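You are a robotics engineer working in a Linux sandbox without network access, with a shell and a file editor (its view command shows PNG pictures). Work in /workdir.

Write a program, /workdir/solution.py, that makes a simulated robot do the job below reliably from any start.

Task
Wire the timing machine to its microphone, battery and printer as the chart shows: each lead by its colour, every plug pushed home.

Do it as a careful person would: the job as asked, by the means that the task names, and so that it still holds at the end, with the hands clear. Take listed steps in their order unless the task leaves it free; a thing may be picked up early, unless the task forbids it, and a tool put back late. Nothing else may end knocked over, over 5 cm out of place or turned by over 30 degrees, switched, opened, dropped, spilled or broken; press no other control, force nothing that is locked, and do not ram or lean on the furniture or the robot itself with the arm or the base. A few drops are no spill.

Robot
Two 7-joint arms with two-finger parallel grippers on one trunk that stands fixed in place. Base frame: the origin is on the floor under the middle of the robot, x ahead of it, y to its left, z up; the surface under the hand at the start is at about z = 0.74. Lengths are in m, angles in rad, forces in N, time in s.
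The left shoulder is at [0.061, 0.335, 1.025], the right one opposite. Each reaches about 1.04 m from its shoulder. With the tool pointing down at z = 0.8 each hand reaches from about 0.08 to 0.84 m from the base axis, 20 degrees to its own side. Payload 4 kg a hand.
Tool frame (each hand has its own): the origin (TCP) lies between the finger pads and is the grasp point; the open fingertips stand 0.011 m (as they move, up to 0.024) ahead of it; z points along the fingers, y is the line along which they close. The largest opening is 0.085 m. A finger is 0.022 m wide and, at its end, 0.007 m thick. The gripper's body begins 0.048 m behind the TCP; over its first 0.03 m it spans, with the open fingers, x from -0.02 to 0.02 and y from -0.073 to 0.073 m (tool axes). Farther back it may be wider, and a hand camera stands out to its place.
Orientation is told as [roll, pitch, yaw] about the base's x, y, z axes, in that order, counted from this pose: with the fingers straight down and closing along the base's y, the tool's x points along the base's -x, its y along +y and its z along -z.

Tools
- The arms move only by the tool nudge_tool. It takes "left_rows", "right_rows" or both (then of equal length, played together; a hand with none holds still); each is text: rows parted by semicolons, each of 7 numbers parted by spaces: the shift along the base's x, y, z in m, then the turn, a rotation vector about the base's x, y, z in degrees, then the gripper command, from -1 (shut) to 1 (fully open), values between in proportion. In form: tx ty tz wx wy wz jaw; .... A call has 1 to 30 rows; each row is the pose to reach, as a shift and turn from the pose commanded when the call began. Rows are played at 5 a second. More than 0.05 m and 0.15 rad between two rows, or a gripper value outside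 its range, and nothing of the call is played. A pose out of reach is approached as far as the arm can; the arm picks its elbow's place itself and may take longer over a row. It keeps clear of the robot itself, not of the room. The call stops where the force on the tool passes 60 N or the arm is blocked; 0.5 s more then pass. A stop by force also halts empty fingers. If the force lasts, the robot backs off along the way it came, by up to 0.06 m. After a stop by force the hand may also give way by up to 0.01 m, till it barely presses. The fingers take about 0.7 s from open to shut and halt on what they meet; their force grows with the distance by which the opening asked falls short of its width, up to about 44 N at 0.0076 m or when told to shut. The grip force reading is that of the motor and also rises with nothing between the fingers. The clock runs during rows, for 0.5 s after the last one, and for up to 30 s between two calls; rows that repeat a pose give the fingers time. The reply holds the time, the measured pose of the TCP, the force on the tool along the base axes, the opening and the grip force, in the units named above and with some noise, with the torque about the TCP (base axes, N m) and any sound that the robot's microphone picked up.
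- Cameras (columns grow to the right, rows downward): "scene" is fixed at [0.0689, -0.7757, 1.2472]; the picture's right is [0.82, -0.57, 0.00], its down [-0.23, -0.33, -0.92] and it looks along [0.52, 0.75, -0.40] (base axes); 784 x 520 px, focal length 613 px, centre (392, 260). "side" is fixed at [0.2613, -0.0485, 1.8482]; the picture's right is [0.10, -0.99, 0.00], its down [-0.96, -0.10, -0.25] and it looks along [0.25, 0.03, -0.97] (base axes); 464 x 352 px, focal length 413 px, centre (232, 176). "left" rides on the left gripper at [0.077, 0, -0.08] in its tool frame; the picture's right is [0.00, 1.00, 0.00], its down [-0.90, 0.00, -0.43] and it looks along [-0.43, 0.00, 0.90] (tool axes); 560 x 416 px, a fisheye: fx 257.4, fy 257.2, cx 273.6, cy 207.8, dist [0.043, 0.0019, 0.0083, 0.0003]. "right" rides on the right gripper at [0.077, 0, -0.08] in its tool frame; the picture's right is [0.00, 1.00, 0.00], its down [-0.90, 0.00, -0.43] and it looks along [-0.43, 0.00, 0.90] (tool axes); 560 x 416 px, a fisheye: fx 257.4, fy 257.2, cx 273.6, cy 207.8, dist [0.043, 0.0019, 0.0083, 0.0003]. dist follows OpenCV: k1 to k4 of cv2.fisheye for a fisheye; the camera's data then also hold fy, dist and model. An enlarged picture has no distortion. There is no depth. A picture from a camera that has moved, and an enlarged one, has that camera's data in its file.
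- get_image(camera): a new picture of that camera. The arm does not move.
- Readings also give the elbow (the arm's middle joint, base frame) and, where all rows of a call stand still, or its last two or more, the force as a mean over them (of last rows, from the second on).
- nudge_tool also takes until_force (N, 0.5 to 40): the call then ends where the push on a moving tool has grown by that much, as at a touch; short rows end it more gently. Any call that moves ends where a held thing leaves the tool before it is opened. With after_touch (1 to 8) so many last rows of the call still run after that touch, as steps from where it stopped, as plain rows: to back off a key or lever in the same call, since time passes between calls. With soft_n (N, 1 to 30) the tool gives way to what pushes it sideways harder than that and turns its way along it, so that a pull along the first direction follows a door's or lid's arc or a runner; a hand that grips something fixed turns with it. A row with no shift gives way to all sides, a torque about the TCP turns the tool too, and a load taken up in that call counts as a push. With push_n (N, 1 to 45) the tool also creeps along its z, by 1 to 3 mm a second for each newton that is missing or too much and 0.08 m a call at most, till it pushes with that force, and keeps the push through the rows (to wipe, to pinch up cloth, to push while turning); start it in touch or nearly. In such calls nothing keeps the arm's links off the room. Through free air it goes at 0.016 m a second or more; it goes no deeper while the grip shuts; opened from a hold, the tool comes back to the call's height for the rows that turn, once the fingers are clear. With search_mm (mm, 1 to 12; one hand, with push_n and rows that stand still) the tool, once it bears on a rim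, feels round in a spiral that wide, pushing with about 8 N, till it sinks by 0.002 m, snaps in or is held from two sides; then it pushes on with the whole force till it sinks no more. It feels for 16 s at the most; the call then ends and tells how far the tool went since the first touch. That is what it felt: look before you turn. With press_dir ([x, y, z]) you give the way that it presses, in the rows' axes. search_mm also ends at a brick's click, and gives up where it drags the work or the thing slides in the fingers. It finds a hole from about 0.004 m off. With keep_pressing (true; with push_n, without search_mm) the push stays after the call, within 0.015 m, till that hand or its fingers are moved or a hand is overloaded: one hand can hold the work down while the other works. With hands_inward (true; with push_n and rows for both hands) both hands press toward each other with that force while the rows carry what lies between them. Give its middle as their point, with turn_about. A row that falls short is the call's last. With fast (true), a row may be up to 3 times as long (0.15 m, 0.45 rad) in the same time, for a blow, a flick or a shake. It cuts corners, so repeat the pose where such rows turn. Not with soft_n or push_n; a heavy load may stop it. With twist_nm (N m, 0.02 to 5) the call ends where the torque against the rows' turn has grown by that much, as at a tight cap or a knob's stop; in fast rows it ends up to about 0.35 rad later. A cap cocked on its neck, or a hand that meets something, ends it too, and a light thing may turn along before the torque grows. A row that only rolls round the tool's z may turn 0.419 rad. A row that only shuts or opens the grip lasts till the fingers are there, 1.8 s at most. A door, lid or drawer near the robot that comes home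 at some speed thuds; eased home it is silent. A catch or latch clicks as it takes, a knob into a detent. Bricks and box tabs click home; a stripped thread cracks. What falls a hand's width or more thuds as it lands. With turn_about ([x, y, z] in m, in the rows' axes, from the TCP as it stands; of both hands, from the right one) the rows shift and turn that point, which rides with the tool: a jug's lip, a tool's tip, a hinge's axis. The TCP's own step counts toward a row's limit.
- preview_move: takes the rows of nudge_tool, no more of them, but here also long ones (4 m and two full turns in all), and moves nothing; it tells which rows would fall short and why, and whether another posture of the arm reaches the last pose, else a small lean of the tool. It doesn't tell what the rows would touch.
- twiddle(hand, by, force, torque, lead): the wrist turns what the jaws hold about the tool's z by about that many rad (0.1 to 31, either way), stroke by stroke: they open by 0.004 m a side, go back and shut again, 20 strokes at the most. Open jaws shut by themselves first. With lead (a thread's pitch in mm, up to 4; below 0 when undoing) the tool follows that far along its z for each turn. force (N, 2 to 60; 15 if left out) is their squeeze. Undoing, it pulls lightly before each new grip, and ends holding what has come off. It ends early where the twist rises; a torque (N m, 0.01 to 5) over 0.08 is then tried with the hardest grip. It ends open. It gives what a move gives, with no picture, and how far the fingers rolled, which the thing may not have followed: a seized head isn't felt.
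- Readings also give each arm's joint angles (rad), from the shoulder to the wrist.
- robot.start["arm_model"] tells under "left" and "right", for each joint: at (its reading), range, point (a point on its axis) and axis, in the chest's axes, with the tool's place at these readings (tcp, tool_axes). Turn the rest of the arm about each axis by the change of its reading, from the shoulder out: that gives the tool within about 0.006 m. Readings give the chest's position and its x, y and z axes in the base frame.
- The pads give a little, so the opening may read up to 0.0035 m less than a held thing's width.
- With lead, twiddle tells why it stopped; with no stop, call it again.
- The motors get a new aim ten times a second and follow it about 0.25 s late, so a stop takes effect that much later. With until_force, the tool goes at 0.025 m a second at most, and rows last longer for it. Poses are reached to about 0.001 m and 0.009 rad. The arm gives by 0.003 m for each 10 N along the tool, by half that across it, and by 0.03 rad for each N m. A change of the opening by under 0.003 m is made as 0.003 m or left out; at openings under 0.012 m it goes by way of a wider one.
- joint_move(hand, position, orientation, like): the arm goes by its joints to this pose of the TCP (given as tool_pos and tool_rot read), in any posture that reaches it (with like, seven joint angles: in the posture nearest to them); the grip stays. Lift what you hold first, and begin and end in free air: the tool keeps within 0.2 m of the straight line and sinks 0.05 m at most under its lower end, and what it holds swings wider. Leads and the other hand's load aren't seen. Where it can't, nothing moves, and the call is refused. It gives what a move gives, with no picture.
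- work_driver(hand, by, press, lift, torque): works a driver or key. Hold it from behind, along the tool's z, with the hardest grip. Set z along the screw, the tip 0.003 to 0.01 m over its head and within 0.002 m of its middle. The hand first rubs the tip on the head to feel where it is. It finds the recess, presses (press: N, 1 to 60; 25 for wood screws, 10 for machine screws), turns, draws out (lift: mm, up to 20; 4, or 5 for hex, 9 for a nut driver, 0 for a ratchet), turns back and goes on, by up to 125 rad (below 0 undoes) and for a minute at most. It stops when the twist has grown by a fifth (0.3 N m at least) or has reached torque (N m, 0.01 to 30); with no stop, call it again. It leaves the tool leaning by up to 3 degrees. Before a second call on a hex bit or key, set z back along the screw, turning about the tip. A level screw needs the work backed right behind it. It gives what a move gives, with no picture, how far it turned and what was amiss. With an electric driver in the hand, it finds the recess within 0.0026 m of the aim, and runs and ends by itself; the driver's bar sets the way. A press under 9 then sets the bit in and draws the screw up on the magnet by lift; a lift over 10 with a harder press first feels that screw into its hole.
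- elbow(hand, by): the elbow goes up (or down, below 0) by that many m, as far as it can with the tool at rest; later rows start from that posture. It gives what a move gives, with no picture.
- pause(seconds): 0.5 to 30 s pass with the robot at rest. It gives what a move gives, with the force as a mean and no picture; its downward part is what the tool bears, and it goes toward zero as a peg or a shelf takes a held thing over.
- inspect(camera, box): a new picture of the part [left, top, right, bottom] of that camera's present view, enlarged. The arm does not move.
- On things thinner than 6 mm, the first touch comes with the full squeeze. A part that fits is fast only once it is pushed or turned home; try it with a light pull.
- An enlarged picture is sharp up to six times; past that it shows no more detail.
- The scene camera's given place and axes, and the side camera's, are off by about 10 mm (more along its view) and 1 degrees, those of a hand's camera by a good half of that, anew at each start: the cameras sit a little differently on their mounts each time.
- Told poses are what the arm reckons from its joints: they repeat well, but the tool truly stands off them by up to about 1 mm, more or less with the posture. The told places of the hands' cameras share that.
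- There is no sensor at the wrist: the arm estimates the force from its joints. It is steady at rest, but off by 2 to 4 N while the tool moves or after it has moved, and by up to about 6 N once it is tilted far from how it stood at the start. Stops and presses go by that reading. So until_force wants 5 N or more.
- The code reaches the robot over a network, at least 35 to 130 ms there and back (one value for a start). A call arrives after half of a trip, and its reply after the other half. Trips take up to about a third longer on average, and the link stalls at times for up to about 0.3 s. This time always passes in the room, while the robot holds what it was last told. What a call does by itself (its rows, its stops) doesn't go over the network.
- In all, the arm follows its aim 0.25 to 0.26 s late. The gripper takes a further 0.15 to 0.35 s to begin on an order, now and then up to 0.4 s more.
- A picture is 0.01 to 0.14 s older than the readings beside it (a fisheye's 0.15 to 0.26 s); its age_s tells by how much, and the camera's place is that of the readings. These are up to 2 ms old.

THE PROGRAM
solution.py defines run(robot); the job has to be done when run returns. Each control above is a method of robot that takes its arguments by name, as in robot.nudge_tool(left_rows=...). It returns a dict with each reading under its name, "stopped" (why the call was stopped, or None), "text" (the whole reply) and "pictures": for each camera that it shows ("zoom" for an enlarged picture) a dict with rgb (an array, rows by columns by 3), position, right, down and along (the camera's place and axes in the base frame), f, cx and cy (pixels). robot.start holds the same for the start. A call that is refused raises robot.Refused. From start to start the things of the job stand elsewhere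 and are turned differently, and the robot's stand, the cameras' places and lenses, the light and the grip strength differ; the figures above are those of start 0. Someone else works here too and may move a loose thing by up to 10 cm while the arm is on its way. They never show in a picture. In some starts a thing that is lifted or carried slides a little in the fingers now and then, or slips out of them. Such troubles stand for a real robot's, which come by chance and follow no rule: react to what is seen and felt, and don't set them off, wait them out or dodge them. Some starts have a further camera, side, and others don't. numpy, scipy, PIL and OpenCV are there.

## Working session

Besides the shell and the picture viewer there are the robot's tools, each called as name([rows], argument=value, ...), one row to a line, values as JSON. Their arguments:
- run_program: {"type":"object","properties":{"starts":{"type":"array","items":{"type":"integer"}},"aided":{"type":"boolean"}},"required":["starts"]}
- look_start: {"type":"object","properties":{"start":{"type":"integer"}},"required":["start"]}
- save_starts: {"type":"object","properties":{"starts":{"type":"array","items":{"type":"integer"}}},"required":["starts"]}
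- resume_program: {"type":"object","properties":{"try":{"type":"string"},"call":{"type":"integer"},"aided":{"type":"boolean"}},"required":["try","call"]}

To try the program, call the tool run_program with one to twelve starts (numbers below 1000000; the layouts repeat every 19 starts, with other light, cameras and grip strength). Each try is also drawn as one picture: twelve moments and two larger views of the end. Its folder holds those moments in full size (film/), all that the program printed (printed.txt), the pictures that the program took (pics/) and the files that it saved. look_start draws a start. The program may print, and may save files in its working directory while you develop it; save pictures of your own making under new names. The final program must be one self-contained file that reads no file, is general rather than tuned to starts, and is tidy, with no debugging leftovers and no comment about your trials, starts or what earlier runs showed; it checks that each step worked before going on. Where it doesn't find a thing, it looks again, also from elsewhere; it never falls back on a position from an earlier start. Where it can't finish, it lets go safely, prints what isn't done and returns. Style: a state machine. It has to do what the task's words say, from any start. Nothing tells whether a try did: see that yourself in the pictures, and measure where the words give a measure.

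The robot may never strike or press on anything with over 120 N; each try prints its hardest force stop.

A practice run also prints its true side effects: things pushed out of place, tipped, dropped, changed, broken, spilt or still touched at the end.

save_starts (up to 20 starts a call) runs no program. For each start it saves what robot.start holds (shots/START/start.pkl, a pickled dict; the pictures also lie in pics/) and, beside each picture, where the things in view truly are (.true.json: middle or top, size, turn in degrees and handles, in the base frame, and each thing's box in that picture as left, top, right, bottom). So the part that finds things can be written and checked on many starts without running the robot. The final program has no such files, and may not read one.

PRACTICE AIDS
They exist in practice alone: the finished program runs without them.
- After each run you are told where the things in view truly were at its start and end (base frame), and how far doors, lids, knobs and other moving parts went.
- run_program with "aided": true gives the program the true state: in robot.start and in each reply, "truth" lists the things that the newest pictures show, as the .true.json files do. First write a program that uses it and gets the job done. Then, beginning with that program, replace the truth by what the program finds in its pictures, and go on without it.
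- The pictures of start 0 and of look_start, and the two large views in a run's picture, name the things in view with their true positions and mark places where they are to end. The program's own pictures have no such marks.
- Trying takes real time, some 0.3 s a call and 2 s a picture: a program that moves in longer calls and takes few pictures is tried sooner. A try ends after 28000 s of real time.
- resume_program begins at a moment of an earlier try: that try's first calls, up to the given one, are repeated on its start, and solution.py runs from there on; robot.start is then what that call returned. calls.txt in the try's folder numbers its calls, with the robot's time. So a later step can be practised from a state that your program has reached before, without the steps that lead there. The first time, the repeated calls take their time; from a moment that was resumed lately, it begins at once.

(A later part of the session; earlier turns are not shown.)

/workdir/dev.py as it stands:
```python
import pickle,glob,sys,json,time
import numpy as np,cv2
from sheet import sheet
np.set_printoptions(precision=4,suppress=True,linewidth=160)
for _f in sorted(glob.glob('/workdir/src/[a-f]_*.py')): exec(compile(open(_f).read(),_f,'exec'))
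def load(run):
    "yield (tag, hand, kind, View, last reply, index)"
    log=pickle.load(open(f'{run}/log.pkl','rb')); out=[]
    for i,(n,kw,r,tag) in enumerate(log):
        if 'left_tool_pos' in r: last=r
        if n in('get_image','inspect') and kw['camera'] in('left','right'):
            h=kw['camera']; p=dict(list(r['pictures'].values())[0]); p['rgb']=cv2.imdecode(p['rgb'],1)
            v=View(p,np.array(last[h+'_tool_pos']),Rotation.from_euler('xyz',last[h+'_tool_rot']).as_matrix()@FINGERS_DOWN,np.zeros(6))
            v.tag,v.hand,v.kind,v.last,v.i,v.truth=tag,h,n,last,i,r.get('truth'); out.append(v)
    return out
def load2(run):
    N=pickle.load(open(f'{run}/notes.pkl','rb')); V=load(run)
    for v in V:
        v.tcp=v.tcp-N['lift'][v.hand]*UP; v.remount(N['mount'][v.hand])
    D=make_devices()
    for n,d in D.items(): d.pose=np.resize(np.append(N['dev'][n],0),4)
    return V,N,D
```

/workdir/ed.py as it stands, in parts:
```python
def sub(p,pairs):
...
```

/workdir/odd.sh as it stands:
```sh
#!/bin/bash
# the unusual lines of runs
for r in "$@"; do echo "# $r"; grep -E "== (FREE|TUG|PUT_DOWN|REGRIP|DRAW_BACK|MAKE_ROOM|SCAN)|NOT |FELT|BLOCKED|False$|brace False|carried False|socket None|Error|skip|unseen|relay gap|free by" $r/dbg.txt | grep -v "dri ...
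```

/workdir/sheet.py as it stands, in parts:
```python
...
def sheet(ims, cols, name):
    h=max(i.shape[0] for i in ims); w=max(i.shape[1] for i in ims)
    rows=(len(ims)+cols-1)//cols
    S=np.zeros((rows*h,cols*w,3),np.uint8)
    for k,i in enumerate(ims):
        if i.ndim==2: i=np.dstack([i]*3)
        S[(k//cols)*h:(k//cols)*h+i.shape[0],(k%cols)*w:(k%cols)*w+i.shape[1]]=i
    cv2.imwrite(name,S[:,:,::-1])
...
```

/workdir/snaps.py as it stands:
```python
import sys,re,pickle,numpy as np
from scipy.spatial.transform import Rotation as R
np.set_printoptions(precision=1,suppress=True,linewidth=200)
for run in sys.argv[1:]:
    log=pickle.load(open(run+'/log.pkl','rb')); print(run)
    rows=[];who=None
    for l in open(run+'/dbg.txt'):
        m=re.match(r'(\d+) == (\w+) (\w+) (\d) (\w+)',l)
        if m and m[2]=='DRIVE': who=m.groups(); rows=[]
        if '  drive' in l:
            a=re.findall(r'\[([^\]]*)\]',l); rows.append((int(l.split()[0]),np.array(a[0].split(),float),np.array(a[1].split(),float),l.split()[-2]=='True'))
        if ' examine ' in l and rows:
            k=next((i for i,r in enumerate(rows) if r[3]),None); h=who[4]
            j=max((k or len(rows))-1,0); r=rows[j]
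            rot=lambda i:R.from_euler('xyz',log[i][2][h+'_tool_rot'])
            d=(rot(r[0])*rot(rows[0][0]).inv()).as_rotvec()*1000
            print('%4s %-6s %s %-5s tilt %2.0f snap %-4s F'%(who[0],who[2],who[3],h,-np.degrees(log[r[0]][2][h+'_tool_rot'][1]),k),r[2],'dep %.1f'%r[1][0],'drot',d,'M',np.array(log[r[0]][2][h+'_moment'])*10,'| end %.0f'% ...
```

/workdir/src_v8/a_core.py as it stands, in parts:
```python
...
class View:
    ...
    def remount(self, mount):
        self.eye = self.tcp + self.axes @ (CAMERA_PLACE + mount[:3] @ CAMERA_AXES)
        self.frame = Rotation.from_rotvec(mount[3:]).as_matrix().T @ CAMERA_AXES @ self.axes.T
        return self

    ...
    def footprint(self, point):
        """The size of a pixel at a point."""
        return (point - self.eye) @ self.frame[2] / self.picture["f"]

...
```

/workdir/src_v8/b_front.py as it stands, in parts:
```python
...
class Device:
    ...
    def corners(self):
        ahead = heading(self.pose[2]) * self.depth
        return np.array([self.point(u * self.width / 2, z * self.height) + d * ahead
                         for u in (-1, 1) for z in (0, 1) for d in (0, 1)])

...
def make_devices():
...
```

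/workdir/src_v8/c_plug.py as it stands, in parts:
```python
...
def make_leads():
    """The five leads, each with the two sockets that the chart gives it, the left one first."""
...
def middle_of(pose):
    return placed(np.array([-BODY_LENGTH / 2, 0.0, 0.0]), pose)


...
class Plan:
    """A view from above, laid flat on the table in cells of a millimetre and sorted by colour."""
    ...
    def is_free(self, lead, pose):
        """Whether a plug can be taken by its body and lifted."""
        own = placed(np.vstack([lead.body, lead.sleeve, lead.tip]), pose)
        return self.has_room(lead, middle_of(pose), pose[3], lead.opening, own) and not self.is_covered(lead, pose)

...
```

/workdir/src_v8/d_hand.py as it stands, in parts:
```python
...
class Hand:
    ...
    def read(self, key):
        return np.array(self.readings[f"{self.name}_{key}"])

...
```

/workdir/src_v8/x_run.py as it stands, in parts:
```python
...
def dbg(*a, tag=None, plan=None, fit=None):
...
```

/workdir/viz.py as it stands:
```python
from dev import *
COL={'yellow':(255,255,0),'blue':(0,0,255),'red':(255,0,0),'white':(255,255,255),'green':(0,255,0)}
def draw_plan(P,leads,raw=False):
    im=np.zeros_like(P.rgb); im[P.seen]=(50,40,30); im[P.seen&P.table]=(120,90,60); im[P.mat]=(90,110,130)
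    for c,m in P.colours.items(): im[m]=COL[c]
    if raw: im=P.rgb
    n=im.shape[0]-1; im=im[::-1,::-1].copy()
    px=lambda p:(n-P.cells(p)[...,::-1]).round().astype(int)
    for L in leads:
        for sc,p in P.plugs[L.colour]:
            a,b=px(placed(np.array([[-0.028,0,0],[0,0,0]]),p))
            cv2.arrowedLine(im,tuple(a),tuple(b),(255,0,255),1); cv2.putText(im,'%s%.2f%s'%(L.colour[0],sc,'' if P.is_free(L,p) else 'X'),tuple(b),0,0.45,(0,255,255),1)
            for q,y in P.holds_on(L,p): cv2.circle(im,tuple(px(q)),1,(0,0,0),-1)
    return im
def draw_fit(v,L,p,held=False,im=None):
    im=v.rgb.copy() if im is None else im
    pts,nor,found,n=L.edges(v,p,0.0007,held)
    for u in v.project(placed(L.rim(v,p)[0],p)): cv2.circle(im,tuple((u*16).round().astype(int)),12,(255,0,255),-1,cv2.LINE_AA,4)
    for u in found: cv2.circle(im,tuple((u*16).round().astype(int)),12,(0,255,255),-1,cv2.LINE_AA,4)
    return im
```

```bash
cd /workdir && grep -v '^[0-9]*   ' runs/029_start68/dbg.txt | sed -n '18,58p;226,240p' | cut -c1-620; cat plans.py
```

```text
43 9 [ 0.    -0.066  0.065  0.409 -0.232 -0.238] 0.0900 [ 0.555  0.134 -0.101  0.   ]
46 9 [ 3.549  1.629  1.627  0.52   2.958 -2.45 ] 0.2900 [ 0.558  0.138 -0.098  0.   ]
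49 9 [ 1.834  0.742  1.8   -3.057  6.161 -5.892] 0.3300 [ 0.558  0.138 -0.093  0.   ]
52 9 [ 1.192  1.584  1.868 -1.515  9.355 -5.313] 0.4400 [ 0.558  0.138 -0.093  0.001]
55 9 [ 0.657  1.705  1.635 -0.111  9.847 -6.126] 0.4800 [ 0.558  0.138 -0.091  0.   ]
58 9 [ 1.223  1.613  1.604 -0.193  8.36  -6.321] 0.4700 [ 0.558  0.138 -0.091  0.   ]
61 9 [ 1.739  1.475  1.556 -0.638  6.813 -5.99 ] 0.4500 [ 0.558  0.138 -0.092  0.   ]
64 9 [ 1.398  1.925  1.522  0.776  7.891 -6.264] 0.4900 [ 0.558  0.138 -0.091  0.   ]
66 locate microphone 0 [0.601 0.317 0.158 0.   ] [-0.497  4.194 20.137  0.004]
66 == CHOOSE None None None
66 == MAKE_ROOM None None None
68 locate microphone 0 [ 0.601  0.317  0.159 -0.   ] [-0.035 -0.16   1.863 -0.027]
68 goal [ 0.601  0.317  0.159 -0.   ] [ 0.601  0.329 -0.052  0.   ]
73 descend [0.75  0.071 0.181] [-1.75 -0.3   2.11]
74 plate 0.072 [-2.27 -1.19  2.52]
75 lifting [0.55  0.071 0.481] [-0.003 -0.262  0.156] [ 0.18 -2.46 -5.85] 0.072
76 lifting [0.45  0.071 1.281] [-0.003 -0.26   0.156] [ -1.56  -0.15 -17.15] 0.072
77 moved [0.122 0.378 6.081] [-0.005 -0.262 -0.054] [ -0.78   0.23 -19.16] [ 0.01 -0.08 -0.11] 0.072
78 moved [-0.078 -0.122  1.881] [ 0.003 -0.264 -0.047] [ -1.42  -0.44 -17.27] [ 0.12 -0.06  0.01] 0.072
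79 moved [1.222 0.078 0.281] [-0.002 -0.26  -0.052] [  0.84   0.67 -10.49] [-0.17  0.17  0.07] 0.072
85 locate microphone 0 [ 0.601  0.33  -0.056 -0.   ] [ 0.746  0.508 -4.015 -0.02 ]
85 == CHOOSE None None left
85 == SCAN None None left
87 survey left [0.451 0.33 ] [('yellow', [0.439, 0.387, 0.419], 0.9, True, []), ('yellow', [0.472, 0.308, 0.419], 0.89, True, []), ('blue', [0.475, 0.153, -0.419], 0.83, False, [])]
89 survey left [0.408 0.138] [('yellow', [0.473, 0.308, 0.419], 0.93, True, []), ('yellow', [0.439, 0.387, 0.419], 0.9, True, []), ('blue', [0.443, 0.074, -0.419], 0.91, True, ['red']), ('blue', [0.475, 0.152, -0.419], 0.9, True, ['red']), ('red', [0.498, 0.022, -0.314], 0.98, True, []), ('red', [0.522, 0.102, -0.314], 0.97, True, []), ('white', [0.459, -0.021, 0.419], 0.96, True, [])]
91 survey left [ 0.426 -0.05 ] [('yellow', [0.473, 0.308, 0.419], 0.93, True, []), ('yellow', [0.439, 0.387, 0.419], 0.9, True, []), ('blue', [0.475, 0.152, -0.419], 0.9, True, ['red']), ('blue', [0.443, 0.075, -0.419], 0.87, True, ['red']), ('red', [0.498, 0.022, -0.314], 0.95, True, []), ('red', [0.523, 0.103, -0.314], 0.95, True, []), ('white', [0.46, -0.02, 0.419], 0.97, True, []), ('white', [0.497, -0.096, 0.419], 0.97, True, ['green']), ('green', [0.436, -0.164, -0.105], 0.93, True, ['white'])]
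95 survey right [ 0.441 -0.201] [('yellow', [0.473, 0.308, 0.419], 0.93, True, []), ('yellow', [0.439, 0.387, 0.419], 0.9, True, []), ('blue', [0.475, 0.152, -0.419], 0.9, True, ['red']), ('blue', [0.443, 0.075, -0.419], 0.87, True, ['red']), ('red', [0.498, 0.022, -0.314], 0.95, True, []), ('red', [0.523, 0.103, -0.314], 0.95, True, []), ('white', [0.495, -0.094, 0.524], 0.96, True, ['green']), ('white', [0.459, -0.021, 0.419], 0.86, False, []), ('green', [0.432, -0.248, -0.105], 0.92, True, []), ('green', [0.437, -0.165, -0.105], 0.91, True, ['white'])]
95 == CHOOSE None None left
95 [(np.float64(2.3), 'yellow', 0), (np.float64(0.0), 'yellow', 1), (np.float64(4.5), 'blue', 0), (np.float64(12.0), 'blue', 1), (np.float64(3.0), 'red', 0), (np.float64(3.0), 'red', 1), (np.float64(11.5), 'white', 0), (np.float64(4.5), 'white', 1), (np.float64(4.5), 'green', 0), (np.float64(2.8), 'green', 1)]
95 == INSPECT yellow 1 right
97 locate timing machine 0 [ 0.558  0.137 -0.085 -0.   ] [ 0.011 -0.559  6.505 -0.119]
99 survey right [0.471 0.302] [('blue', [0.475, 0.152, -0.419], 0.9, True, ['red']), ('blue', [0.443, 0.075, -0.419], 0.87, True, ['red']), ('red', [0.498, 0.022, -0.314], 0.95, True, []), ('red', [0.523, 0.103, -0.314], 0.95, True, []), ('white', [0.495, -0.094, 0.524], 0.96, True, ['green']), ('white', [0.459, -0.021, 0.419], 0.86, False, []), ('green', [0.432, -0.248, -0.105], 0.92, True, []), ('green', [0.437, -0.165, -0.105], 0.91, True, ['white'])]
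99 == CHOOSE yellow 1 right
99 == SCAN yellow 1 right
103 survey left [0.451 0.33 ] [('yellow', [0.439, 0.386, 0.419], 0.9, True, []), ('yellow', [0.472, 0.308, 0.419], 0.9, True, []), ('blue', [0.443, 0.075, -0.419], 0.87, True, ['red']), ('blue', [0.475, 0.152, -0.419], 0.84, False, []), ('red', [0.498, 0.022, -0.314], 0.95, True, []), ('red', [0.523, 0.103, -0.314], 0.95, True, []), ('white', [0.495, -0.094, 0.524], 0.96, True, ['green']), ('white', [0.459, -0.021, 0.419], 0.86, False, []), ('green', [0.432, -0.248, -0.105], 0.92, True, []), ('green', [0.437, -0.165, -0.105], 0.91, True, ['white'])]
103 == CHOOSE yellow 1 right
103 [(np.float64(2.7), 'yellow', 0), (np.float64(3.5), 'yellow', 1), (np.float64(11.5), 'blue', 0), (np.float64(12.5), 'blue', 1), (np.float64(3.5), 'red', 0), (np.float64(3.5), 'red', 1), (np.float64(10.5), 'white', 0), (np.float64(2.5), 'white', 1), (np.float64(4.0), 'green', 0), (np.float64(2.3), 'green', 1)]
103 == INSPECT green 1 left
105 locate printer 0 [ 0.592 -0.201 -0.112  0.   ] [ 1.149 -0.178 -5.528  0.009]
107 survey left [ 0.428 -0.247] [('yellow', [0.439, 0.386, 0.419], 0.9, True, []), ('yellow', [0.472, 0.308, 0.419], 0.9, True, []), ('blue', [0.443, 0.075, -0.419], 0.87, True, ['red']), ('blue', [0.475, 0.152, -0.419], 0.84, False, []), ('red', [0.498, 0.022, -0.314], 0.95, True, []), ('red', [0.523, 0.103, -0.314], 0.95, True, []), ('white', [0.498, -0.096, 0.419], 0.87, False, ['green']), ('white', [0.459, -0.021, 0.419], 0.86, False, []), ('green', [0.438, -0.164, -0.105], 0.93, True, []), ('green', [0.433, -0.247, -0.105], 0.92, True, [])]
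108 overhead [ 0.432 -0.247  0.745 -0.073  0.   ] 0.9793 True
416 unloaded [ 4.95  -2.168  0.31 ]
423 == VERIFY blue 1 right
429 locate timing machine 0 [ 0.558  0.136 -0.079 -0.   ] [-1.634  0.293 -6.337 -0.005]
430 examine blue 1 [ 0.669  0.099 -0.153] [ 0.001 -0.017] 1.0000
430 == CHOOSE blue 1 right
430 [(np.float64(2.7), 'yellow', 0), (np.float64(13.5), 'yellow', 1), (np.float64(7.5), 'red', 1), (np.float64(10.0), 'green', 0)]
430 == INSPECT yellow 0 right
434 locate microphone 0 [ 0.602  0.33  -0.048 -0.   ] [ 0.946  0.396  5.941 -0.019]
436 survey right [0.436 0.381] [('red', [0.498, 0.021, -0.314], 0.87, False, []), ('green', [0.526, -0.175, -0.838], 0.85, False, [])]
436 == CHOOSE yellow 0 right
436 == SCAN yellow 0 right
440 survey left [0.452 0.33 ] [('yellow', [0.439, 0.386, 0.419], 0.91, True, []), ('yellow', [0.472, 0.308, 0.419], 0.79, False, []), ('red', [0.498, 0.021, -0.314], 0.87, False, []), ('green', [0.526, -0.175, -0.838], 0.85, False, [])]
440 == CHOOSE yellow 0 right
440 [(np.float64(5.7), 'yellow', 0), (np.float64(13.5), 'yellow', 1), (np.float64(7.5), 'red', 1), (np.float64(10.0), 'green', 0)]
440 == INSPECT yellow 0 right
import sys
from viz import *
run=sys.argv[1]; idx=[int(a) for a in sys.argv[2:]]
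V={v.i:v for v in load(run)}; N=pickle.load(open(run+'/notes.pkl','rb'))
ims=[]
for i in idx:
    im=V[i].rgb.copy(); cv2.putText(im,f'{i} {V[i].tag}',(5,20),0,0.6,(255,0,0),2); ims.append(im)
    for f in N['fits']:
        if f[0]=='plan' and f[1]==i:
            m=cv2.imdecode(f[2],1); ims.append(cv2.resize(m,(560,560),interpolation=cv2.INTER_NEAREST))
sheet(ims,4 if len(ims)>2 else 2,'v/a.png')
```

```bash
cd /workdir && python3 plans.py runs/029_start68 99 103 436 440
```

```text
(no output)
```

View /workdir/v/a.png

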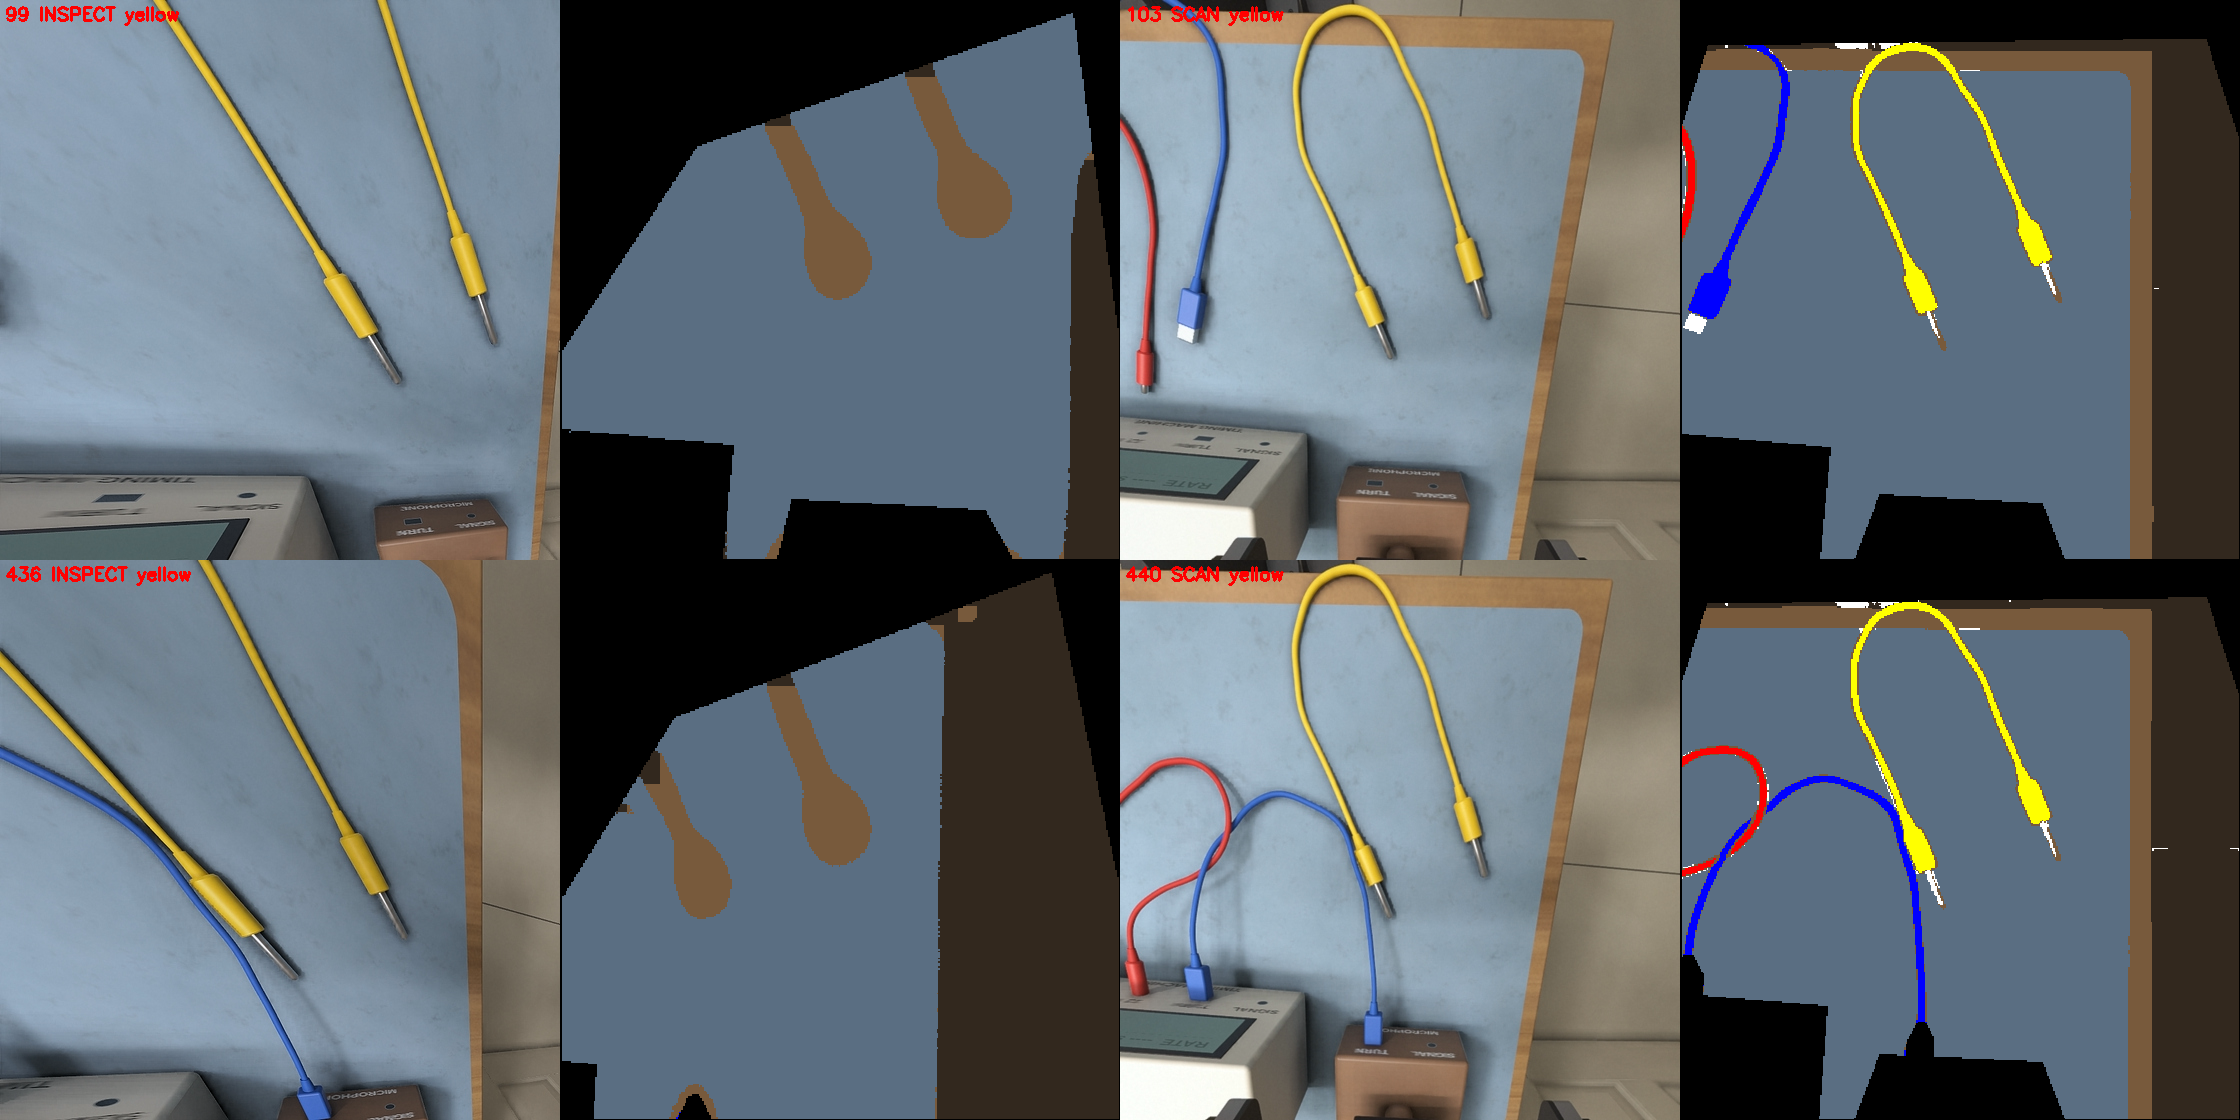

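```bash
cd /workdir && grep -n "footprint" src/*.py | cut -c1-170; cat viz.py | head -40; cat > t57.py <<'E'
from viz import *
R=[]
for run in sorted(glob.glob('runs/029_start*')+glob.glob('runs/021_start*')):
    N=pickle.load(open(run+'/notes.pkl','rb')); V={v.i:v for v in load(run)}
    for f in N['fits']:
        if f[0]=='plan':
            v=V[f[1]]; n=cv2.imdecode(f[2],1).shape[0]
            c=np.array([*f[3],Plan.LEVEL]); m=c+[n/2000,n/2000,0]
            R.append((0.0003/v.footprint(c),0.0003/v.footprint(m),run[5:],f[1]))
a=np.array([r[:2] for r in R]); print(len(a))
print(np.percentile(a,[0,5,25,50,75,90,95,99,100],axis=0).T.round(2))
for r in sorted(R)[::-1][:30:2]: print(np.round(r[:2],2),r[2:])
E
python3 t57.py
```

```text
src/a_core.py:79:    def footprint(self, point):
src/b_front.py:187:        spread = np.hypot(blur, 0.8 * view.footprint(self.point(across, height, pose)))
src/c_plug.py:65:        marks = np.arange(0, run[-1], 0.0006 / view.footprint(pose[:3]))
src/c_plug.py:70:        clear = [cv2.pointPolygonTest(sleeve, (float(u), float(v)), True) * view.footprint(pose[:3]) < -0.0007
src/c_plug.py:80:        step = 0.0001 / view.footprint(pose[:3])
src/c_plug.py:105:                return ((view.project(placed(points, p)) - found) * normals).sum(1) * view.footprint(prior[:3])
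src/c_plug.py:176:        rgb = lookup(cv2.GaussianBlur(view.rgb, (0, 0), 0.3 * self.CELL / view.footprint(self.points[0, 0])), pixels)
from dev import *
COL={'yellow':(255,255,0),'blue':(0,0,255),'red':(255,0,0),'white':(255,255,255),'green':(0,255,0)}
def draw_plan(P,leads,raw=False):
    im=np.zeros_like(P.rgb); im[P.seen]=(50,40,30); im[P.seen&P.table]=(120,90,60); im[P.mat]=(90,110,130)
    for c,m in P.colours.items(): im[m]=COL[c]
    if raw: im=P.rgb
    n=im.shape[0]-1; im=im[::-1,::-1].copy()
    px=lambda p:(n-P.cells(p)[...,::-1]).round().astype(int)
    for L in leads:
        for sc,p in P.plugs[L.colour]:
            a,b=px(placed(np.array([[-0.028,0,0],[0,0,0]]),p))
            cv2.arrowedLine(im,tuple(a),tuple(b),(255,0,255),1); cv2.putText(im,'%s%.2f%s'%(L.colour[0],sc,'' if P.is_free(L,p) else 'X'),tuple(b),0,0.45,(0,255,255),1)
            for q,y in P.holds_on(L,p): cv2.circle(im,tuple(px(q)),1,(0,0,0),-1)
    return im
def draw_fit(v,L,p,held=False,im=None):
    im=v.rgb.copy() if im is None else im
    pts,nor,found,n=L.edges(v,p,0.0007,held)
    for u in v.project(placed(L.rim(v,p)[0],p)): cv2.circle(im,tuple((u*16).round().astype(int)),12,(255,0,255),-1,cv2.LINE_AA,4)
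    for u in found: cv2.circle(im,tuple((u*16).round().astype(int)),12,(0,255,255),-1,cv2.LINE_AA,4)
    return im
469
[[-51.3    0.47   0.52   0.58   0.63   2.68   6.06  16.25 251.22]
 [  0.3    0.35   0.38   0.41   0.44   0.45   0.45   0.46   0.47]]
[251.22   0.38] ('029_start71', 120)
[41.2   0.44] ('029_start74', 161)
[18.38  0.41] ('029_start64', 616)
[12.75  0.44] ('021_start42', 356)
[12.51  0.44] ('021_start42', 183)
[11.24  0.44] ('029_start74', 102)
[9.44 0.44] ('021_start51', 579)
[8.81 0.43] ('021_start49', 159)
[7.7  0.43] ('029_start70', 584)
[6.69 0.42] ('029_start68', 621)
[6.27 0.42] ('029_start68', 733)
[6.06 0.42] ('021_start34', 82)
[6.05 0.43] ('029_start68', 99)
[6.   0.41] ('029_start68', 436)
[5.76 0.41] ('029_start68', 713)
```

```bash
cd /workdir && python3 - <<'E'
from ed import sub
sub('c_plug.py',[('cv2.GaussianBlur(view.rgb, (0, 0), 0.3 * self.CELL / view.footprint(self.points[0, 0]))','cv2.GaussianBlur(view.rgb, (0, 0), 0.6)')])
E
./mk.sh; cat dev.py | head -30; cat > t58.py <<'E'
from viz import *
import sys
L=make_leads(); ims=[]; n_old=n_new=0; T=[]
for run in sorted(glob.glob('runs/029_start*')+glob.glob('runs/021_start*')):
    N=pickle.load(open(run+'/notes.pkl','rb')); V={v.i:v for v in load(run)}; txt=open(run+'/dbg.txt').read()
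    D=make_devices()
    for k,d in D.items(): d.pose=N['dev'][k]
    for f in N['fits']:
        if f[0]=='plan':
            v=V[f[1]]; n=cv2.imdecode(f[2],1).shape[0]
            c=np.array([*f[3],Plan.LEVEL]); m=c+[n/2000,n/2000,0]
            s=0.0003/v.footprint(c)
            if 0<s<1: continue
            h='left' if '\n%d survey left'%f[1] in txt else 'right'
            v.remount(N['mount'][h]); v.eye=f[5]
            P=Plan(v,m,n/2000,N['tint'][h],L,[d.corners() for d in D.values()])
            near=lambda pl:[(c,round(sc,2),bool(P.is_free([l for l in L if l.colour==c][0],p))) for c in pl for sc,p in pl[c] if np.linalg.norm(middle_of(p)[:2]-m[:2])<0.04]
            T.append((run[5:],f[1],v.tag,round(s,1),[x[:2] for x in near(f[4])],near(P.plugs)))
            ims.append(np.hstack([cv2.resize(v.rgb,(320,320)),cv2.resize(draw_plan(P,L),(320,320))[::-1,::-1]]))
for t in T: print(*t)
pickle.dump(ims,open('/tmp/ims.pkl','wb'))
E
python3 t58.py | cut -c1-150
```

```text
import pickle,glob,sys,json,time
import numpy as np,cv2
from sheet import sheet
np.set_printoptions(precision=4,suppress=True,linewidth=160)
for _f in sorted(glob.glob('/workdir/src/[a-f]_*.py')): exec(compile(open(_f).read(),_f,'exec'))
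def load(run):
    "yield (tag, hand, kind, View, last reply, index)"
    log=pickle.load(open(f'{run}/log.pkl','rb')); out=[]
    for i,(n,kw,r,tag) in enumerate(log):
        if 'left_tool_pos' in r: last=r
        if n in('get_image','inspect') and kw['camera'] in('left','right'):
            h=kw['camera']; p=dict(list(r['pictures'].values())[0]); p['rgb']=cv2.imdecode(p['rgb'],1)
            v=View(p,np.array(last[h+'_tool_pos']),Rotation.from_euler('xyz',last[h+'_tool_rot']).as_matrix()@FINGERS_DOWN,np.zeros(6))
            v.tag,v.hand,v.kind,v.last,v.i,v.truth=tag,h,n,last,i,r.get('truth'); out.append(v)
    return out
def load2(run):
    N=pickle.load(open(f'{run}/notes.pkl','rb')); V=load(run)
    for v in V:
        v.tcp=v.tcp-N['lift'][v.hand]*UP; v.remount(N['mount'][v.hand])
    D=make_devices()
    for n,d in D.items(): d.pose=np.resize(np.append(N['dev'][n],0),4)
    return V,N,D
021_start34 82 INSPECT yellow 6.1 [('yellow', 0.88)] [('yellow', 0.9, True)]
021_start41 451 INSPECT blue 4.3 [('blue', 0.97)] [('blue', 0.91, True)]
021_start41 603 INSPECT yellow 3.9 [('yellow', 0.94)] [('yellow', 0.88, True)]
021_start42 183 INSPECT yellow 12.5 [('yellow', 0.93)] [('yellow', 0.89, True)]
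021_start42 295 INSPECT blue 1.1 [('blue', 0.91)] [('blue', 0.91, True)]
021_start42 356 INSPECT blue 12.7 [('blue', 0.97)] [('blue', 0.91, True)]
021_start43 345 INSPECT red 36.8 [('red', 0.92)] [('red', 0.95, True)]
021_start43 398 INSPECT blue 3.6 [('blue', 0.98)] [('blue', 0.97, True)]
021_start45 407 INSPECT yellow 12.3 [('yellow', 0.65)] [('yellow', 0.92, True)]
021_start45 464 INSPECT yellow 12.6 [('yellow', 0.65)] [('yellow', 0.91, True)]
021_start45 608 INSPECT blue 9.3 [('blue', 0.87)] [('blue', 0.91, True)]
021_start47 258 INSPECT yellow 3.3 [('yellow', 0.84)] [('yellow', 0.92, True)]
021_start47 317 INSPECT yellow 3.5 [] []
021_start48 98 INSPECT yellow 3.9 [('yellow', 0.81)] [('yellow', 0.9, True)]
021_start48 149 INSPECT yellow 1.2 [('yellow', 0.93)] [('yellow', 0.9, False)]
021_start48 603 INSPECT yellow 3.5 [('yellow', 0.84)] [('yellow', 0.91, True)]
021_start49 100 INSPECT yellow 8.5 [('yellow', 0.82)] [('yellow', 0.91, True)]
021_start49 159 INSPECT yellow 8.8 [('yellow', 0.82)] [('yellow', 0.89, True)]
021_start51 82 INSPECT red 1.1 [('red', 0.96)] [('red', 0.95, True)]
021_start51 579 INSPECT yellow 9.4 [('yellow', 0.95)] [('yellow', 0.91, True)]
029_start64 415 INSPECT yellow 10.2 [('yellow', 0.83)] [('yellow', 0.91, True)]
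029_start64 477 INSPECT yellow -51.3 [] [('yellow', 0.89, True)]
029_start64 606 INSPECT yellow 90.3 [] [('yellow', 0.87, True)]
029_start64 616 INSPECT yellow 18.4 [('yellow', 0.73)] [('yellow', 0.88, True)]
029_start66 473 INSPECT yellow 4.6 [('yellow', 0.8)] [('yellow', 0.91, True)]
029_start66 541 INSPECT yellow 4.8 [] []
029_start66 705 INSPECT blue 4.3 [('blue', 0.69)] [('blue', 0.76, False)]
029_start66 724 INSPECT blue 4.7 [('blue', 0.95)] [('blue', 0.98, True)]
029_start67 100 INSPECT yellow 6.0 [('yellow', 0.91)] [('yellow', 0.9, True)]
029_start67 155 INSPECT yellow 1.3 [('yellow', 0.93)] [('yellow', 0.89, False)]
029_start67 616 INSPECT yellow 1.3 [('yellow', 0.94)] [('yellow', 0.9, True)]
029_start68 99 INSPECT yellow 6.1 [] [('yellow', 0.9, True)]
029_start68 436 INSPECT yellow 6.0 [] [('yellow', 0.89, True)]
029_start68 446 INSPECT yellow 6.0 [] [('yellow', 0.89, True)]
029_start68 506 INSPECT yellow 6.2 [] [('yellow', 0.9, True)]
029_start68 516 INSPECT yellow 4.7 [('yellow', 0.69)] [('yellow', 0.89, True)]
029_start68 577 INSPECT yellow 5.4 [] [('yellow', 0.89, True)]
029_start68 587 INSPECT yellow 5.4 [] [('yellow', 0.89, True)]
029_start68 621 INSPECT yellow 6.7 [] [('yellow', 0.89, True)]
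029_start68 713 INSPECT yellow 5.8 [] [('yellow', 0.88, True)]
029_start68 723 INSPECT yellow 5.5 [] [('yellow', 0.88, True)]
029_start68 733 INSPECT yellow 6.3 [] [('yellow', 0.88, True)]
029_start68 743 INSPECT yellow 6.3 [] [('yellow', 0.88, True)]
029_start68 753 INSPECT yellow 6.1 [] [('yellow', 0.89, True)]
029_start68 763 INSPECT yellow 5.4 [] [('yellow', 0.9, True)]
029_start70 82 INSPECT red 1.0 [('red', 0.95)] [('red', 0.95, True)]
029_start70 584 INSPECT yellow 7.7 [('yellow', 0.92)] [('yellow', 0.9, True)]
029_start71 120 SCAN  251.2 [] []
029_start71 134 INSPECT red 1.1 [('blue', 0.65), ('red', 0.95)] [('red', 0.94, True)]
029_start71 252 INSPECT blue 15.3 [('blue', 1.0)] [('blue', 0.91, True)]
029_start71 311 INSPECT blue 1.1 [('blue', 0.9)] [('blue', 0.89, True)]
029_start72 82 INSPECT yellow 4.1 [('yellow', 0.69)] [('yellow', 0.9, True)]
029_start73 78 INSPECT blue 6.8 [('blue', 0.96)] [('blue', 0.95, True)]
029_start73 132 INSPECT blue 4.5 [('blue', 0.93)] [('blue', 0.91, True)]
029_start73 294 INSPECT yellow 1.2 [('yellow', 0.94)] [('yellow', 0.93, True)]
029_start73 354 INSPECT yellow 2.5 [('yellow', 0.96)] [('yellow', 0.91, True)]
029_start74 102 INSPECT yellow 11.2 [('yellow', 0.93)] [('yellow', 0.88, True)]
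029_start74 161 INSPECT yellow 41.2 [('yellow', 0.86)] [('yellow', 0.9, True)]
029_start74 588 INSPECT blue 1.1 [('blue', 0.91)] [('blue', 0.91, True)]
```

```bash
cd /workdir && python3 - <<'E'
from viz import *
ims=pickle.load(open('/tmp/ims.pkl','rb'))
sheet([ims[i].copy() for i in (14,29,26,21,47,32)],3,'v/a.png')
E
grep -h "overhead" runs/021_start48/dbg.txt runs/029_start67/dbg.txt | sed -n '2p;12p'; ./odd.sh runs/029_start{82,64,65,66,67,69,70,71,72,73,74}; grep -c SNAG runs/029_*/dbg.txt | tr '\n' ' '; python3 snaps.py runs/029_start* | tail -4
```

```text
150 overhead [0.546 0.337 0.746 0.826 0.   ] 1.0000 False
604 overhead [0.518 0.276 0.746 1.031 0.   ] 1.0000 True
# runs/029_start82
68 == SCAN None None None;133 overhead [ 0.409 -0.305 0.745 0.677 0. ] 0.8320 False;304 == SCAN yellow 0 right;416 overhead [ 0.384 -0.096 0.745 0.771 0. ] 0.7681 False;421 overhead [ 0.384 -0.096 0.745 0.771 0. ] 0.7810 False;421 == FREE white 0 left;422 free by left [ 0.346 -0.135 0.745] 1.0498 0.0000 0.0140 0.0000;428 relay gap 0.003;539 overhead [0.487 0.092 0.746 0.187 0. ] 0.7246 False;539 == FREE blue 0 right;540 free by right [0.414 0.078 0.745] 0.2654 0.0000 0.0140 0.0000;546 relay gap 0.003;
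# runs/029_start64
25 skip (0.22, -25, 22, -20);66 == MAKE_ROOM None None None;85 == SCAN None None left;477 == SCAN yellow 0 right;606 == SCAN yellow 0 right;
# runs/029_start65
68 == SCAN None None None;142 == SCAN yellow 0 right;205 overhead [ 0.443 0.071 0.746 -0.006 0. ] 1.0000 False;259 == SCAN red 0 right;359 == SCAN red 1 left;583 overhead [ 0.443 -0.013 0.746 -0.003 0. ] 1.0000 False;583 == FREE blue 1 right;584 free by right [ 0.389 -0.013 0.745] 0.0055 0.0000 0.0140 0.0000;590 relay gap 0.003;653 overhead [ 0.443 0.071 0.746 -0.029 0. ] 1.0000 False;653 == FREE blue 0 right;654 free by right [0.389 0.072 0.745] 0.0144 0.0000 0.0140 0.0000;660 relay gap 0.003;
# runs/029_start66
25 skip (0.22, -25, 22, -20);66 == MAKE_ROOM None None None;90 == SCAN None None left;424 == REGRIP green 1 right;610 == MAKE_ROOM blue 0 right;706 overhead [0.61 0.149 0.746 0.245 0.001] 0.8270 False;706 == FREE blue 0 right;707 free by right [0.558 0.136 0.745] 0.2884 0.0000 0.0140 0.3491;713 relay gap 0.003;
# runs/029_start67
68 == MAKE_ROOM None None None;88 == SCAN None None left;156 overhead [0.547 0.336 0.746 0.831 0. ] 1.0000 False;516 == DRAW_BACK white 1 left;546 == FREE white 0 right;547 free by right [ 0.484 -0.157 0.745] 0.2266 0.0000 0.0140 0.0000;553 relay gap 0.003;
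# runs/029_start69
68 == SCAN None None None;570 overhead [ 0.427 -0.002 0.745 -0.381 0. ] 0.7958 False;570 == FREE white 0 right;571 free by right [0.376 0.014 0.745] 0.2999 0.0000 0.0140 0.0000;577 relay gap 0.003;
# runs/029_start70
68 == SCAN None None None;497 overhead [ 0.577 -0.161 0.745 0.166 0. ] 0.7949 False;497 == FREE green 0 left;498 free by left [ 0.524 -0.168 0.745] 0.1398 0.0000 0.0140 0.0000;504 relay gap 0.003;564 overhead [ 0.492 0.221 0.746 -1.144 -0. ] 1.0000 False;564 == FREE yellow 1 left;565 free by left [0.468 0.273 0.745] -1.0915 0.0000 0.0140 0.0000;571 relay gap 0.002;
# runs/029_start71
68 == MAKE_ROOM None None None;88 == SCAN None None left;181 == SCAN red 0 right;639 == SCAN white 0 right;645 == SCAN white 0 right;658 overhead [ 0.573 -0.068 0.745 0.467 -0. ] 0.7429 False;658 == FREE white 0 right;659 free by right [ 0.525 -0.092 0.745] 0.4674 0.0000 0.0140 0.0000;665 relay gap 0.003;
# runs/029_start72
68 == SCAN None None None;134 == SCAN yellow 1 right;192 == SCAN red 0 right;
# runs/029_start73
25 skip (0.22, -25, 22, -20);66 == SCAN None None None;460 == REGRIP red 1 left;616 overhead [ 0.601 -0.076 0.745 -0.104 0. ] 0.9557 False;616 == FREE white 1 left;617 free by left [ 0.504 -0.06 0.745] -0.2787 0.0000 0.0140 0.0000;623 relay gap 0.003;
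# runs/029_start74
68 == MAKE_ROOM None None None;88 == SCAN None None left;279 overhead [0.427 0.191 0.746 0.154 0. ] 1.0000 False;386 overhead [0.427 0.191 0.746 0.156 0. ] 1.0000 False;446 overhead [ 0.381 -0.057 0.745 1.196 0. ] 0.9549 False;513 overhead [ 0.38 -0.056 0.745 1.304 0. ] 0.8722 False;570 overhead [0.427 0.191 0.746 0.154 0. ] 1.0000 False;570 == FREE blue 0 right;571 free by right [0.374 0.183 0.745] 0.1975 0.0000 0.0140 0.0000;577 relay gap 0.003;646 overhead [ 0.38 -0.056 0.745 1.305 0. ] 0.8722 False;646 == FREE white 0 left;647 free by left [ 0.366 -0.108 0.745] 1.3222 0.0000 0.0140 0.0000;653 relay gap 0.004;
runs/029_start64/dbg.txt:0 runs/029_start65/dbg.txt:0 runs/029_start66/dbg.txt:0 runs/029_start67/dbg.txt:0 runs/029_start68/dbg.txt:1 runs/029_start69/dbg.txt:0 runs/029_start70/dbg.txt:0 runs/029_start71/dbg.txt:0 runs/029_start72/dbg.txt:0 runs/029_start73/dbg.txt:0 runs/029_start74/dbg.txt:0 runs/029_start82/dbg.txt:2  464 white  0 left  tilt 17 snap 2    F [12.1 -2.2 -1.9] dep -3.4 drot [-1.7 -4.8 -4.3] M [-4.   2.3  0.1] | end 23 ex 0.995
 512 blue   1 left  tilt 19 snap 4    F [17.8 -1.6 -2.2] dep -2.9 drot [-4.5  1.7 -1.6] M [-2.4  2.   1. ] | end 22 ex 0.601
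 585 blue   0 right tilt 27 snap 4    F [11.2  2.6 -3.2] dep -1.7 drot [ 3.5  5.1 -5.2] M [-3.6  4.8  0.4] | end 24 ex 0.36
 641 green  0 right tilt 22 snap 2    F [ 6.7 -1.  -0.6] dep -2.3 drot [ -2.9  -8.7 -11.7] M [0.9 2.6 1.6] | end 23 ex 0.457
```

View /workdir/v/a.png

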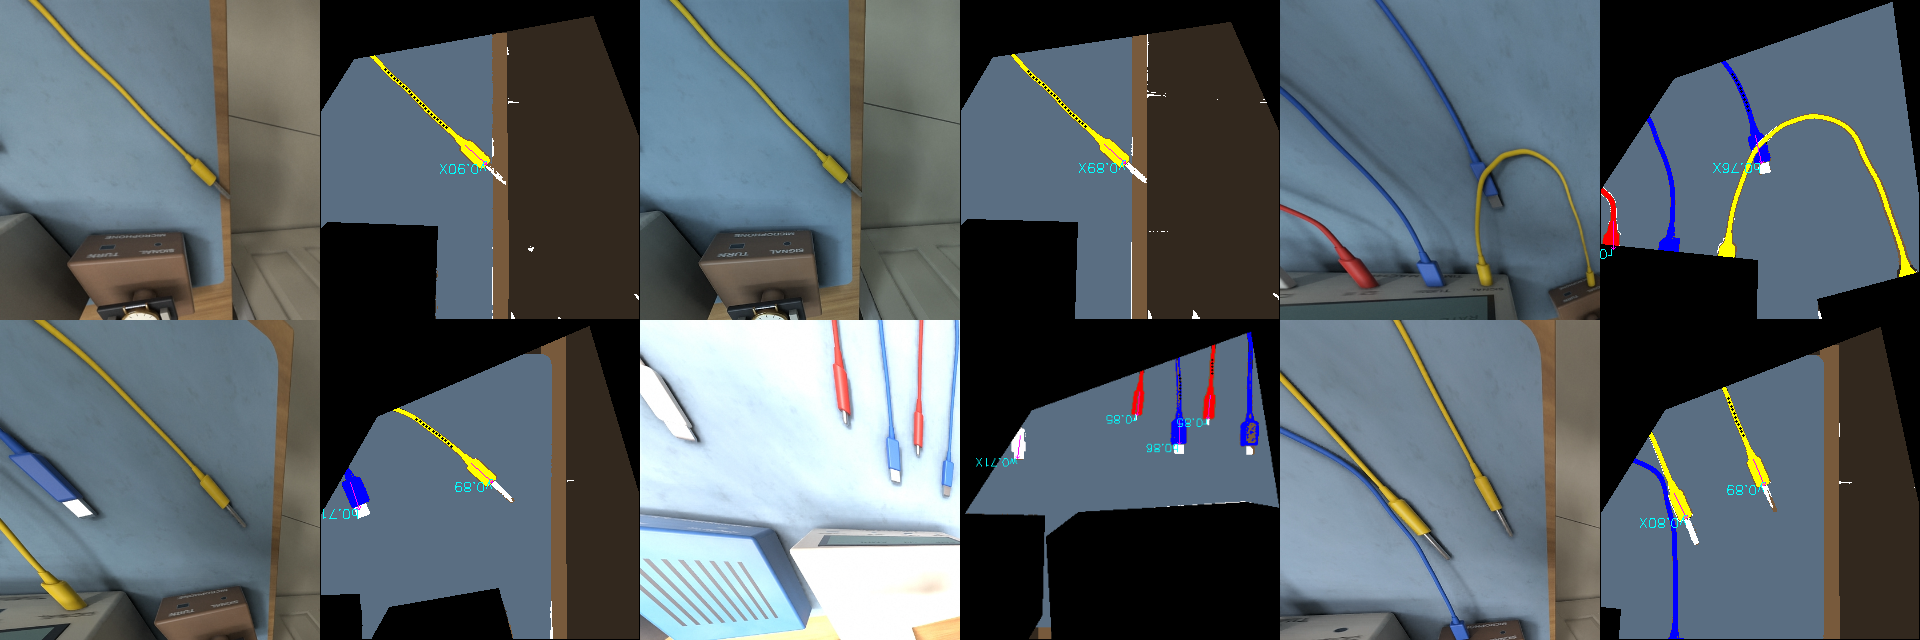

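```bash
cd /workdir && grep -B3 -A3 SNAG runs/029_start82/dbg.txt | cut -c1-140; grep -B16 -A4 "== REGRIP" runs/029_start66/dbg.txt | cut -c1-150;  grep -B14 "== REGRIP" runs/029_start73/dbg.txt | cut -c1-150
```

```text
551 == CHOOSE blue 0 right
551 [(np.float64(0.0), 'blue', 0), (np.float64(10.0), 'green', 0)]
551 == INSPECT blue 0 right
552 SNAG right [0.42  0.108 0.833] [ 1.7 -0.3 -0.4]
554 SNAG right [0.42  0.108 0.818] [ 0.8 -1.4  2.2]
558 locate microphone 0 [0.531 0.186 0.02  0.   ] [-0.197 -0.216 -1.775  0.004]
560 survey right [0.488 0.12 ] [('blue', [0.495, 0.121, 0.105], 0.9, True, []), ('green', [0.41, -0.306, 0.628], 0.83, False, [])]
561 overhead [0.494 0.123 0.746 0.14  0.   ] 1.0000 True
398   drive [-6.966 -0.088 -1.508] [13.629  4.793 -2.9  ] [-3.711  2.943  8.732] False False
399   drive [-5.335 -0.093 -1.686] [16.114  1.911 -1.18 ] [2.655 1.98  6.667] False False
400   drive [-4.955 -0.    -1.808] [21.486  1.528 -0.51 ] [3.561 2.982 6.085] False False
401   drive [-4.338  0.027 -1.958] [25.557  2.513 -0.26 ] [-2.03  18.953 11.585] False False
402   drive [-3.624 -0.227 -2.571] [32.915  3.555 -0.35 ] [-2.034 14.948 16.581] False False
403   drive [ 2.719 -2.88  -3.752] [28.09   1.357  5.26 ] [ -3.687 -13.029  -6.297] False False
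404   drive [ 2.74  -2.851 -3.709] [34.208  5.466  3.96 ] [-2.794 -6.024 -9.861] False False
405   drive [ 2.887 -2.731 -3.614] [36.109  5.926  2.3  ] [-3.716 16.965 -3.242] False False
406   drive [ 2.882 -2.629 -3.601] [36.037  4.956  0.72 ] [ 3.55  20.975  2.053] False False
407   drive [ 9.318 -4.762 -4.152] [30.263  4.476  7.36 ] [ -4.513 -13.056   5.276] False False
407 == RELEASE green 1 right
411 unloaded [4.934 0.538 2.67 ]
413   relax left [-1.4  2.4  8.1] [ 1.3 -1.8  0.4]
419 == VERIFY green 1 right
423 locate printer 0 [ 0.703 -0.303 -0.372 -0.   ] [ 4.549 -8.126 81.578 -0.009]
424 examine green 1 [-3.316  0.326  0.002] [-0.019  0.031] 1.0000
424 == REGRIP green 1 right
430 near [-0.373  1.36  -0.565] [0.57  1.265] 1.0000
433 descend [ 0.254  0.15  -0.411] [-4.18  1.13  3.1 ]
435 held 0.012 [-0.519  0.432  0.443] [-0.094 -0.279] 1.0000
436 == BRACE green 1 left
436   drive [-7.135  0.079 -0.467] [ 9.354 -2.545 -1.78 ] [-1.662  6.543  3.829] False False
437   drive [-6.187 -0.139 -0.416] [13.16  -3.326 -1.71 ] [ 3.322  4.531 -8.769] False False
438   drive [-5.24  -0.426 -0.765] [16.923 -3.216 -1.24 ] [ 1.66   6.546 -1.905] False False
439   drive [-4.34  -0.505 -1.166] [20.602 -2.765 -0.95 ] [ 0.012  6.548 -3.038] False False
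440   drive [-2.06  -0.173 -1.593] [23.027 -2.53   0.89 ] [  1.683   3.533 -17.902] False False
441   drive [ 2.433 -0.281 -1.534] [21.735 -0.995  0.86 ] [-5.792 17.546 -3.972] False False
442   drive [ 3.35  -0.471 -1.267] [26.775 -2.11   0.58 ] [-1.682  6.538  9.829] False False
443   drive [ 4.417 -0.769 -1.029] [28.682 -1.235 -0.9  ] [ -4.055 -15.46    0.084] False False
443 == RELEASE red 1 left
446 unloaded [5.835 2.902 1.97 ]
448   relax right [-1.8 -1.4  5.4] [2.6 0.7 0. ]
453 == VERIFY red 1 left
459 locate battery 0 [ 0.679 -0.098  0.015  0.   ] [ 3.552 -0.208 -3.255  0.003]
460 examine red 1 [-1.73  -0.101  0.099] [-0.019 -0.006] 1.0000
460 == REGRIP red 1 left
```

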